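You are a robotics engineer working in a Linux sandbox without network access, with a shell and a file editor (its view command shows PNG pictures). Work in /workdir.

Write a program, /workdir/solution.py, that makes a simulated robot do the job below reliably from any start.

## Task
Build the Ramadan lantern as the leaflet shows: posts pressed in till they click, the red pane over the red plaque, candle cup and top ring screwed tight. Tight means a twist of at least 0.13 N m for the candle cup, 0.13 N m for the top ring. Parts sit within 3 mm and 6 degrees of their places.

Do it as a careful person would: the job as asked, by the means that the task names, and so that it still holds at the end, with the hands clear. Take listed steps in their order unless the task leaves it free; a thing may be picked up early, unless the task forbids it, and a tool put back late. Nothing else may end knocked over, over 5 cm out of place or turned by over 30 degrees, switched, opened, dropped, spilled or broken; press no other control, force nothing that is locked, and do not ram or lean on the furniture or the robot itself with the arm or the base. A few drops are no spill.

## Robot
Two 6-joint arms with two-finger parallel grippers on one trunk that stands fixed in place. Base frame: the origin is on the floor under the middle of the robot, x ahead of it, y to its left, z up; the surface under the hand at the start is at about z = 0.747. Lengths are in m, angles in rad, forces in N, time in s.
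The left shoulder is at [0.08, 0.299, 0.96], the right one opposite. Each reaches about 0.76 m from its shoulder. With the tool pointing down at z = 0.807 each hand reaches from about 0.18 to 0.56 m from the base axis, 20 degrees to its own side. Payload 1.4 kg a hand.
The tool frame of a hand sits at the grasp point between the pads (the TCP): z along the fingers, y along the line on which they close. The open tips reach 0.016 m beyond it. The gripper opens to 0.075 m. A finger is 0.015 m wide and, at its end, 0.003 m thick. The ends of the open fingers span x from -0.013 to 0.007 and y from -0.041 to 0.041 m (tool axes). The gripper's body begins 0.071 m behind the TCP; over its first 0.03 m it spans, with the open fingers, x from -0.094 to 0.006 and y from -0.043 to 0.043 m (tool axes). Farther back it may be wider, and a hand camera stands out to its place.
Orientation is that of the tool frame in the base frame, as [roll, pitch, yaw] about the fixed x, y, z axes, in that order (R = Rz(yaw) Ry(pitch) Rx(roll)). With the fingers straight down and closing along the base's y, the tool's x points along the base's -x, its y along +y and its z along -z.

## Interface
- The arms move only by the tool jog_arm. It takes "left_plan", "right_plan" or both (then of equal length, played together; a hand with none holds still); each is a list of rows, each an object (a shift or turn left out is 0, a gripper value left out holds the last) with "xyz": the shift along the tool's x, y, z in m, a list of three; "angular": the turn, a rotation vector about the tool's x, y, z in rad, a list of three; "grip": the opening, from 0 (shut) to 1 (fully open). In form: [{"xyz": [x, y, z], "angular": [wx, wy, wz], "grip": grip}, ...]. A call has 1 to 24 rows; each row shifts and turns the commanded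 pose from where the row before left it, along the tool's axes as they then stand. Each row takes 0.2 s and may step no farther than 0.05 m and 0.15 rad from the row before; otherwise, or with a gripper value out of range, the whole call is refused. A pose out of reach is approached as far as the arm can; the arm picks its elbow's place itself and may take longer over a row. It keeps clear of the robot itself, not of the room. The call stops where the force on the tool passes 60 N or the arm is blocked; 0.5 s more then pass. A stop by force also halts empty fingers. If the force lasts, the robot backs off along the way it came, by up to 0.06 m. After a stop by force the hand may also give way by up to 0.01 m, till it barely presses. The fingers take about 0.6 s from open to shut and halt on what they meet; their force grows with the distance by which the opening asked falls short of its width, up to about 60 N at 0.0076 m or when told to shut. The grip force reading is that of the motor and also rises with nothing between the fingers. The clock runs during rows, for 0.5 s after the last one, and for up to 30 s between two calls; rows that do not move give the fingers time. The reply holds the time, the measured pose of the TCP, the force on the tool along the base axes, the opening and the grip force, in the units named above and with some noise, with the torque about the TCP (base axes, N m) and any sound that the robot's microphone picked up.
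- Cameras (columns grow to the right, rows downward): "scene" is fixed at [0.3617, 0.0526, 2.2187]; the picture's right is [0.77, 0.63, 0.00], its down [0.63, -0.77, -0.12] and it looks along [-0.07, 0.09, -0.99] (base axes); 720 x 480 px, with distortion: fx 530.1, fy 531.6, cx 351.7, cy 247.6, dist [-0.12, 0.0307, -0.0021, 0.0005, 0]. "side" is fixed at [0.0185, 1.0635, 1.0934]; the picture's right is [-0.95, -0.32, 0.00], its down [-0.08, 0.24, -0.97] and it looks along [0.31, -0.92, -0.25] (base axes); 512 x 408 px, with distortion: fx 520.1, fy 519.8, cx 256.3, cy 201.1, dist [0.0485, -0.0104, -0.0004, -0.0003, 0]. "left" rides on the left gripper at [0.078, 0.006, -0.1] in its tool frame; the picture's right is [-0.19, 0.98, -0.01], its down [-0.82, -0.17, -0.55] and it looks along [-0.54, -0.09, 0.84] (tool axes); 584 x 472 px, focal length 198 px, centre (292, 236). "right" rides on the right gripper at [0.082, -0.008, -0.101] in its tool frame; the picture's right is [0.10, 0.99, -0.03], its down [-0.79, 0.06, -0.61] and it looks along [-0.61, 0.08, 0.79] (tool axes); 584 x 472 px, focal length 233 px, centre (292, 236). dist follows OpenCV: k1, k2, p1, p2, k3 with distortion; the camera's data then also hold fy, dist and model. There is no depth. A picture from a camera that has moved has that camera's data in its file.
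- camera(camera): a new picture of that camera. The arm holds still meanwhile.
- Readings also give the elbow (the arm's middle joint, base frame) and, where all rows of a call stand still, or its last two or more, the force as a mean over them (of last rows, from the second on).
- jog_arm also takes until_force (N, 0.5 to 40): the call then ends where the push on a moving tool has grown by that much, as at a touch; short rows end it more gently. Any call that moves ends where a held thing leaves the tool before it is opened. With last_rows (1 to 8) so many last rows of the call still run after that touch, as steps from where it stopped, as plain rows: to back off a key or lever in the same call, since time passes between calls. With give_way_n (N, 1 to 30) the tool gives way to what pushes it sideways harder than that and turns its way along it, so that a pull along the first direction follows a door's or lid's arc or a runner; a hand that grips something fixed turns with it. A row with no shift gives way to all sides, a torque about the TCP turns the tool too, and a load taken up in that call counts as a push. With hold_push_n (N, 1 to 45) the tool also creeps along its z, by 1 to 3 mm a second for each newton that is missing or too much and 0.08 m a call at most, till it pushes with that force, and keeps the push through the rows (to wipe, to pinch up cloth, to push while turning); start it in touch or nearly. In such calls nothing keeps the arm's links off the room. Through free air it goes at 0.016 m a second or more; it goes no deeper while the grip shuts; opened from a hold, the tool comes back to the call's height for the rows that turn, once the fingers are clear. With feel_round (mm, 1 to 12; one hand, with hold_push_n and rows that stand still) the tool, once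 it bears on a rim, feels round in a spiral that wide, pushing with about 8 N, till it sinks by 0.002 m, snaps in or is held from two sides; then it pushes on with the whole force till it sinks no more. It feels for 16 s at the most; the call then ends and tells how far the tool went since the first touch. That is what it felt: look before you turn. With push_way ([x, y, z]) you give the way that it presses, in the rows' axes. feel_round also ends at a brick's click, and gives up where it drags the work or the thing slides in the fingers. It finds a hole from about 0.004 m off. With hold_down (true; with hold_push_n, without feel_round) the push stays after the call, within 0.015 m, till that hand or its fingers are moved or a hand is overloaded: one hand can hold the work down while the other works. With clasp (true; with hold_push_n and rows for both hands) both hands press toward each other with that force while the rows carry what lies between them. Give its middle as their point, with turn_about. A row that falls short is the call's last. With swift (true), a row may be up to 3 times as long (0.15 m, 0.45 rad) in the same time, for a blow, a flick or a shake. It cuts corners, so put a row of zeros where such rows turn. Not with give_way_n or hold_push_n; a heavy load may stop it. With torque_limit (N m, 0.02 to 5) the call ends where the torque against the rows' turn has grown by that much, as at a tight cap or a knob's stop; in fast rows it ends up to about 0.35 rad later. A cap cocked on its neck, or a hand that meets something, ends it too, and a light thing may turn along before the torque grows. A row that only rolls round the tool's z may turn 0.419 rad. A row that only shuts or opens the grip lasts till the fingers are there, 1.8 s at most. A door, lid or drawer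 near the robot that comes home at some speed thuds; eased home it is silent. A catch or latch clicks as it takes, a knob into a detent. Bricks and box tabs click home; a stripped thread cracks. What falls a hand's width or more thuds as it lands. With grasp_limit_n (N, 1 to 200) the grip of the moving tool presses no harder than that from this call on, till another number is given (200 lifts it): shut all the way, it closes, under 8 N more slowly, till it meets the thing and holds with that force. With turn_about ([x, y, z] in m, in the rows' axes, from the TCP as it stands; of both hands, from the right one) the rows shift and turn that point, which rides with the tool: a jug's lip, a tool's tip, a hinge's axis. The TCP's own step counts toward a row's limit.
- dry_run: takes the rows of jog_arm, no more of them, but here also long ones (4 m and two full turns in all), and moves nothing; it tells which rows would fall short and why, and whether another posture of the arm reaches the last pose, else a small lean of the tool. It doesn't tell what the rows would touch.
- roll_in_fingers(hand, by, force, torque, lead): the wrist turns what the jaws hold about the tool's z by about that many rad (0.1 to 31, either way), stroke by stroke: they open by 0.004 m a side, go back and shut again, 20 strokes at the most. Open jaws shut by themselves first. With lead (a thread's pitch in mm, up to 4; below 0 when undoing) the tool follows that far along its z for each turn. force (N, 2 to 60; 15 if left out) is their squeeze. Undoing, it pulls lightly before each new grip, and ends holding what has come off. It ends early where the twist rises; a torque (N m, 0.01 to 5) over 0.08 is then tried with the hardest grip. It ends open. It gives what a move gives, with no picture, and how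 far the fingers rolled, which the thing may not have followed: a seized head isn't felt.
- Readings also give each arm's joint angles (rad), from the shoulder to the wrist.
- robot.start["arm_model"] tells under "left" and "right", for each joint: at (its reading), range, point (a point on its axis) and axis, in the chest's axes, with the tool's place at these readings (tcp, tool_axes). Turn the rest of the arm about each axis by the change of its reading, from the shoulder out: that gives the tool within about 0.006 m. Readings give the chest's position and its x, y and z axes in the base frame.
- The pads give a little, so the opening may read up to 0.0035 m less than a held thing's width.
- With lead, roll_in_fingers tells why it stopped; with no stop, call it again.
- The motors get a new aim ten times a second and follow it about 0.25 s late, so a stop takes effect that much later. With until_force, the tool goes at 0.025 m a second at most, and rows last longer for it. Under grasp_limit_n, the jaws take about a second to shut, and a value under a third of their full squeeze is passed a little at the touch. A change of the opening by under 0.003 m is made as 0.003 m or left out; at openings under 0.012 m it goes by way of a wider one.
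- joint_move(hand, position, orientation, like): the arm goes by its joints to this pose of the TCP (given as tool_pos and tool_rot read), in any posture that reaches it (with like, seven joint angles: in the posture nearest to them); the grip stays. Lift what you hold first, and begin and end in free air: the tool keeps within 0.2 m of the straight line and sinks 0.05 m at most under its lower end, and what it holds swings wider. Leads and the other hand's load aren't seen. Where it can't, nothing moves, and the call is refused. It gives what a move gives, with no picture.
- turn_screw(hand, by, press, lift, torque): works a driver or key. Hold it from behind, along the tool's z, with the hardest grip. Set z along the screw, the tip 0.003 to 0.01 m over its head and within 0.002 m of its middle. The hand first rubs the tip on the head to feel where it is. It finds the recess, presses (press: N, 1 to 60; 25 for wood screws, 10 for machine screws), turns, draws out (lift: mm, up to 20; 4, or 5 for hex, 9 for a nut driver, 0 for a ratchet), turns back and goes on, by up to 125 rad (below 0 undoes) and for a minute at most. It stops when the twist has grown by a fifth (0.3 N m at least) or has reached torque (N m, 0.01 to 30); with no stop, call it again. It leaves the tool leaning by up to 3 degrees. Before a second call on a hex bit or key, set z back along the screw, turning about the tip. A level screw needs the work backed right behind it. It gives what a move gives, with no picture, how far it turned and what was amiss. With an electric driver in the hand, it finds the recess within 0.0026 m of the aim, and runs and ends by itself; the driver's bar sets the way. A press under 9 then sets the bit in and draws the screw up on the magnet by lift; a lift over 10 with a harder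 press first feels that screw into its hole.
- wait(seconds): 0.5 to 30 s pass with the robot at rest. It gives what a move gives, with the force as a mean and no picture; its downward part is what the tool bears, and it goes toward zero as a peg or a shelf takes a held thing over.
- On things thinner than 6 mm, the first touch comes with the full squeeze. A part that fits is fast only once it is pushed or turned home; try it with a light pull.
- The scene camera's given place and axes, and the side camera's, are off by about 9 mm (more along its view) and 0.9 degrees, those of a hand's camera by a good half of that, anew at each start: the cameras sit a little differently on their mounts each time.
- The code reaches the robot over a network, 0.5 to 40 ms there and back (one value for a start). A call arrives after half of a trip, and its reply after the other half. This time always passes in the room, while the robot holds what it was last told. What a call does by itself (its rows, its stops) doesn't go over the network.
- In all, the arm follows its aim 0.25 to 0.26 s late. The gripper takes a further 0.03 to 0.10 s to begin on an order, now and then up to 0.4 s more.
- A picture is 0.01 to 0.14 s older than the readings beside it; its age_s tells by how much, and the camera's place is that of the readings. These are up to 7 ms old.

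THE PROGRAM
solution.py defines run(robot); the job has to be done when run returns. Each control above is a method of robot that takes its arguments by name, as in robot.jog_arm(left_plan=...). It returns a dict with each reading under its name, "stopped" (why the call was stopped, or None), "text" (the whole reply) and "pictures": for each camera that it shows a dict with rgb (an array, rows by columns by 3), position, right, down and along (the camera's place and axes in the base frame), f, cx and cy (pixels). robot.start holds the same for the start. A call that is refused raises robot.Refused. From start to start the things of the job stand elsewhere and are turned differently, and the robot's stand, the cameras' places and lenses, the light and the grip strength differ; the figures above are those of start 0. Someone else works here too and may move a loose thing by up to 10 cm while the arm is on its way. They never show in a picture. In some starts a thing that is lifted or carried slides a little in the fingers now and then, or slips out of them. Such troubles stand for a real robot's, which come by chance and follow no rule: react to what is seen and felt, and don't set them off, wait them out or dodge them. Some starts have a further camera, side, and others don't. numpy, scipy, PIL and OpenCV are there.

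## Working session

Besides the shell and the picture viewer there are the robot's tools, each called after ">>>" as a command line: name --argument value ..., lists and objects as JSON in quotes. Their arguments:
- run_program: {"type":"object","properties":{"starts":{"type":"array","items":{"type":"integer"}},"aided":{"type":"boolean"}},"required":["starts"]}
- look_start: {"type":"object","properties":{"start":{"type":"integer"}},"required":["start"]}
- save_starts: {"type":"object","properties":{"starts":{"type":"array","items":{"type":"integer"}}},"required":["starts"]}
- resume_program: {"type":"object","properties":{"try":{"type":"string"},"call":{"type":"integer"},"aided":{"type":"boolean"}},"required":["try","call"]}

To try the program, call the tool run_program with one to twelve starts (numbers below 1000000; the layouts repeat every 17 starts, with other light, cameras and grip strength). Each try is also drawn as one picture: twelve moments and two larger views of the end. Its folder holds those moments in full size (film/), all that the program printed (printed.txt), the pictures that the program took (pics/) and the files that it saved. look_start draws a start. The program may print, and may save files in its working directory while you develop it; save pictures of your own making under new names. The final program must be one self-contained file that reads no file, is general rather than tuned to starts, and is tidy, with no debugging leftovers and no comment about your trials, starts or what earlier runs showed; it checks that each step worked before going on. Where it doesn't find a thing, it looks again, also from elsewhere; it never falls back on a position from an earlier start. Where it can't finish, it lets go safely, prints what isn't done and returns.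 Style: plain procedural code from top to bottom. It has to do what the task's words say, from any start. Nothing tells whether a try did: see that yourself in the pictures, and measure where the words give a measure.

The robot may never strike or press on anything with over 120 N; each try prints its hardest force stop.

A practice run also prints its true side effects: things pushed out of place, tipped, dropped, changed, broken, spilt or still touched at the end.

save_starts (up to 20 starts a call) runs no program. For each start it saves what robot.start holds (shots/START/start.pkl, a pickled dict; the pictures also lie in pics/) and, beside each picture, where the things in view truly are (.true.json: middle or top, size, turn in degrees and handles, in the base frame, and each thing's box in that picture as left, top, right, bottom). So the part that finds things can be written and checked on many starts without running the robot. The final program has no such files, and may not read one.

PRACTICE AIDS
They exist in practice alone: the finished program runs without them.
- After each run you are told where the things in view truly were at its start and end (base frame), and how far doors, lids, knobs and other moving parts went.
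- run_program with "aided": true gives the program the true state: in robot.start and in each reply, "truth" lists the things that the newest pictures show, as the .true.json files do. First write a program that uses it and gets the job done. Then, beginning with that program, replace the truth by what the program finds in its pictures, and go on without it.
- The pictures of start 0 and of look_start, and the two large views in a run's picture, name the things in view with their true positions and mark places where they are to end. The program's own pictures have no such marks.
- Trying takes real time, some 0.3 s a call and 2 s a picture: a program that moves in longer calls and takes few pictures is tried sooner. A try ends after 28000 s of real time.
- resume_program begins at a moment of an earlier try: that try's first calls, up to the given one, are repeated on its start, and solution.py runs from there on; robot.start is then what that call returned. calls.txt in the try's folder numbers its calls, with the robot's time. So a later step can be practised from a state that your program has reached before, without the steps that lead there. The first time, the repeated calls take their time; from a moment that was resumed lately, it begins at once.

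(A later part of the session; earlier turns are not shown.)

View /workdir/view/w37.png

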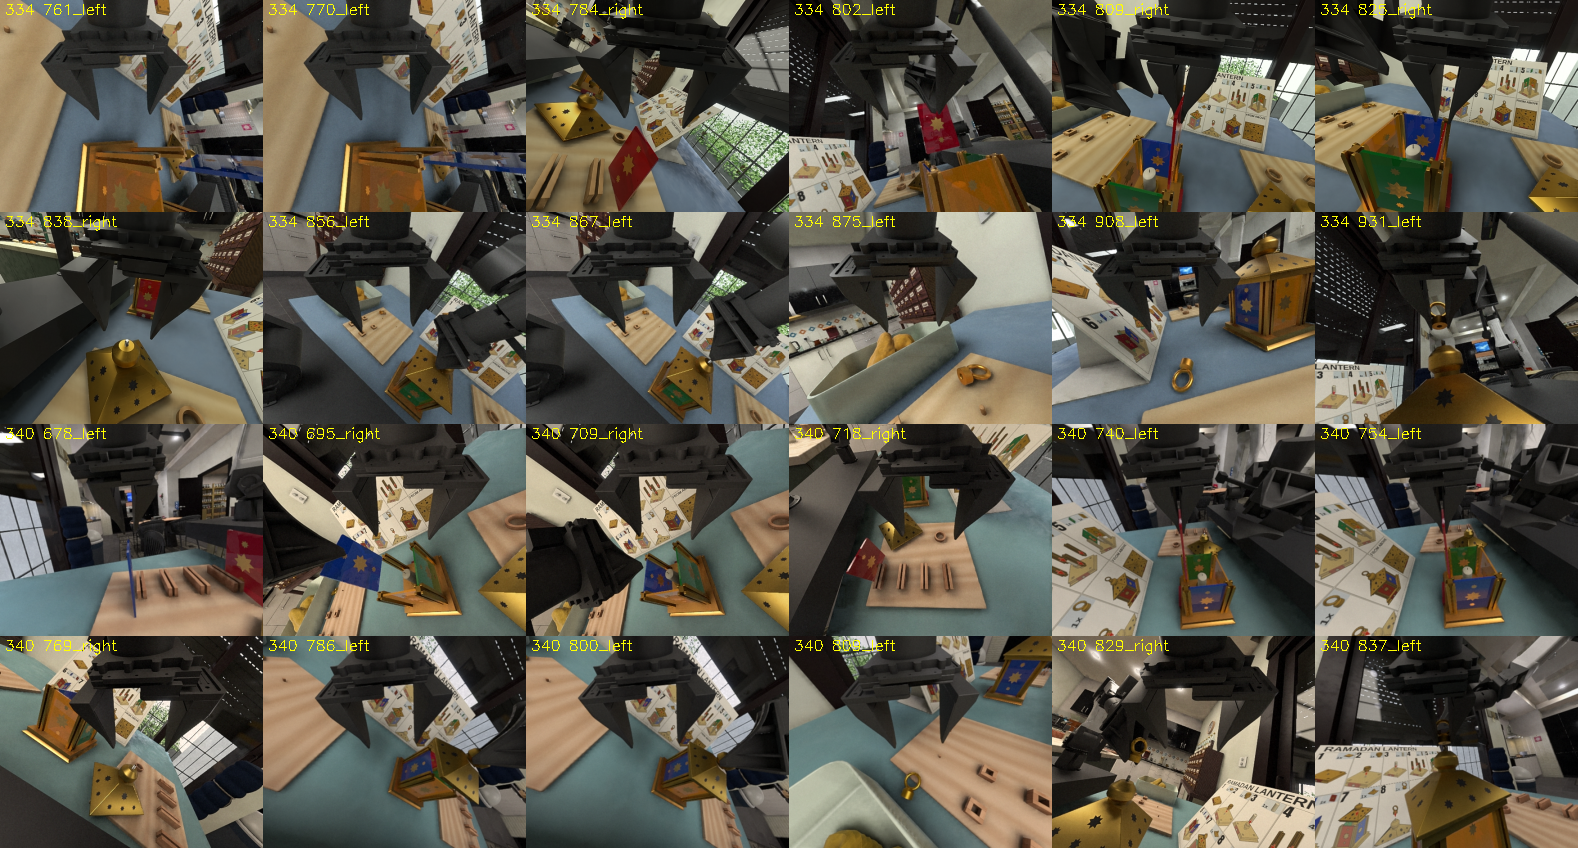

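View /workdir/runs/057_start340/film.png

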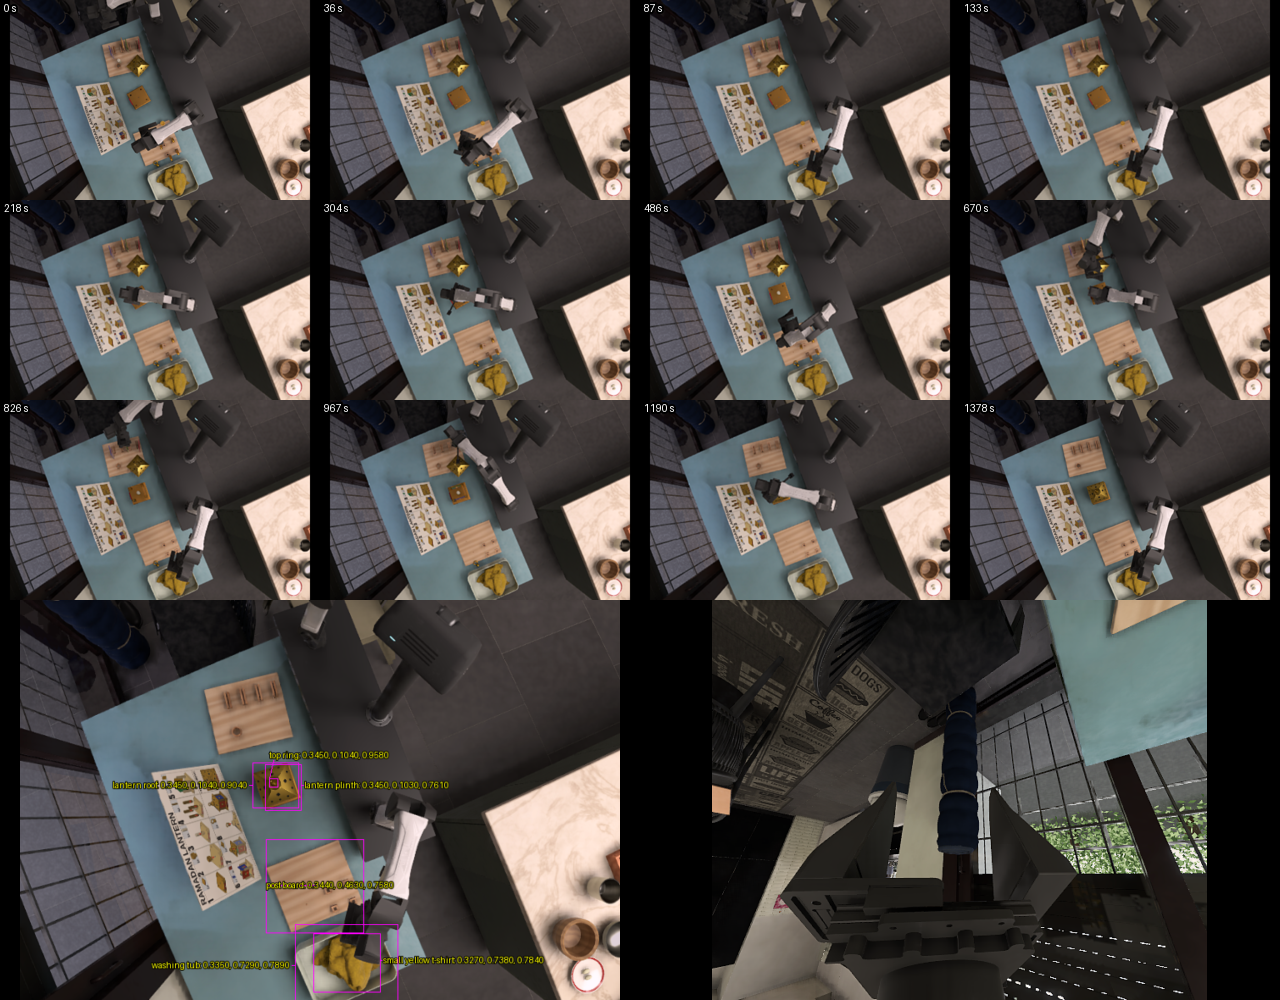

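```bash
cd /workdir && md5sum solution.py view/final_057.py && python -c "import ast;ast.parse(open('solution.py').read());print('parses')" && wc -l solution.py && grep -nE "open\(|pickle|np\.load|imread|imwrite|truth|\.true\.json" solution.py | head
```

```text
a6303309fd5afffa9239febb989725f3  solution.py
a6303309fd5afffa9239febb989725f3  view/final_057.py
parses
2330 solution.py
```

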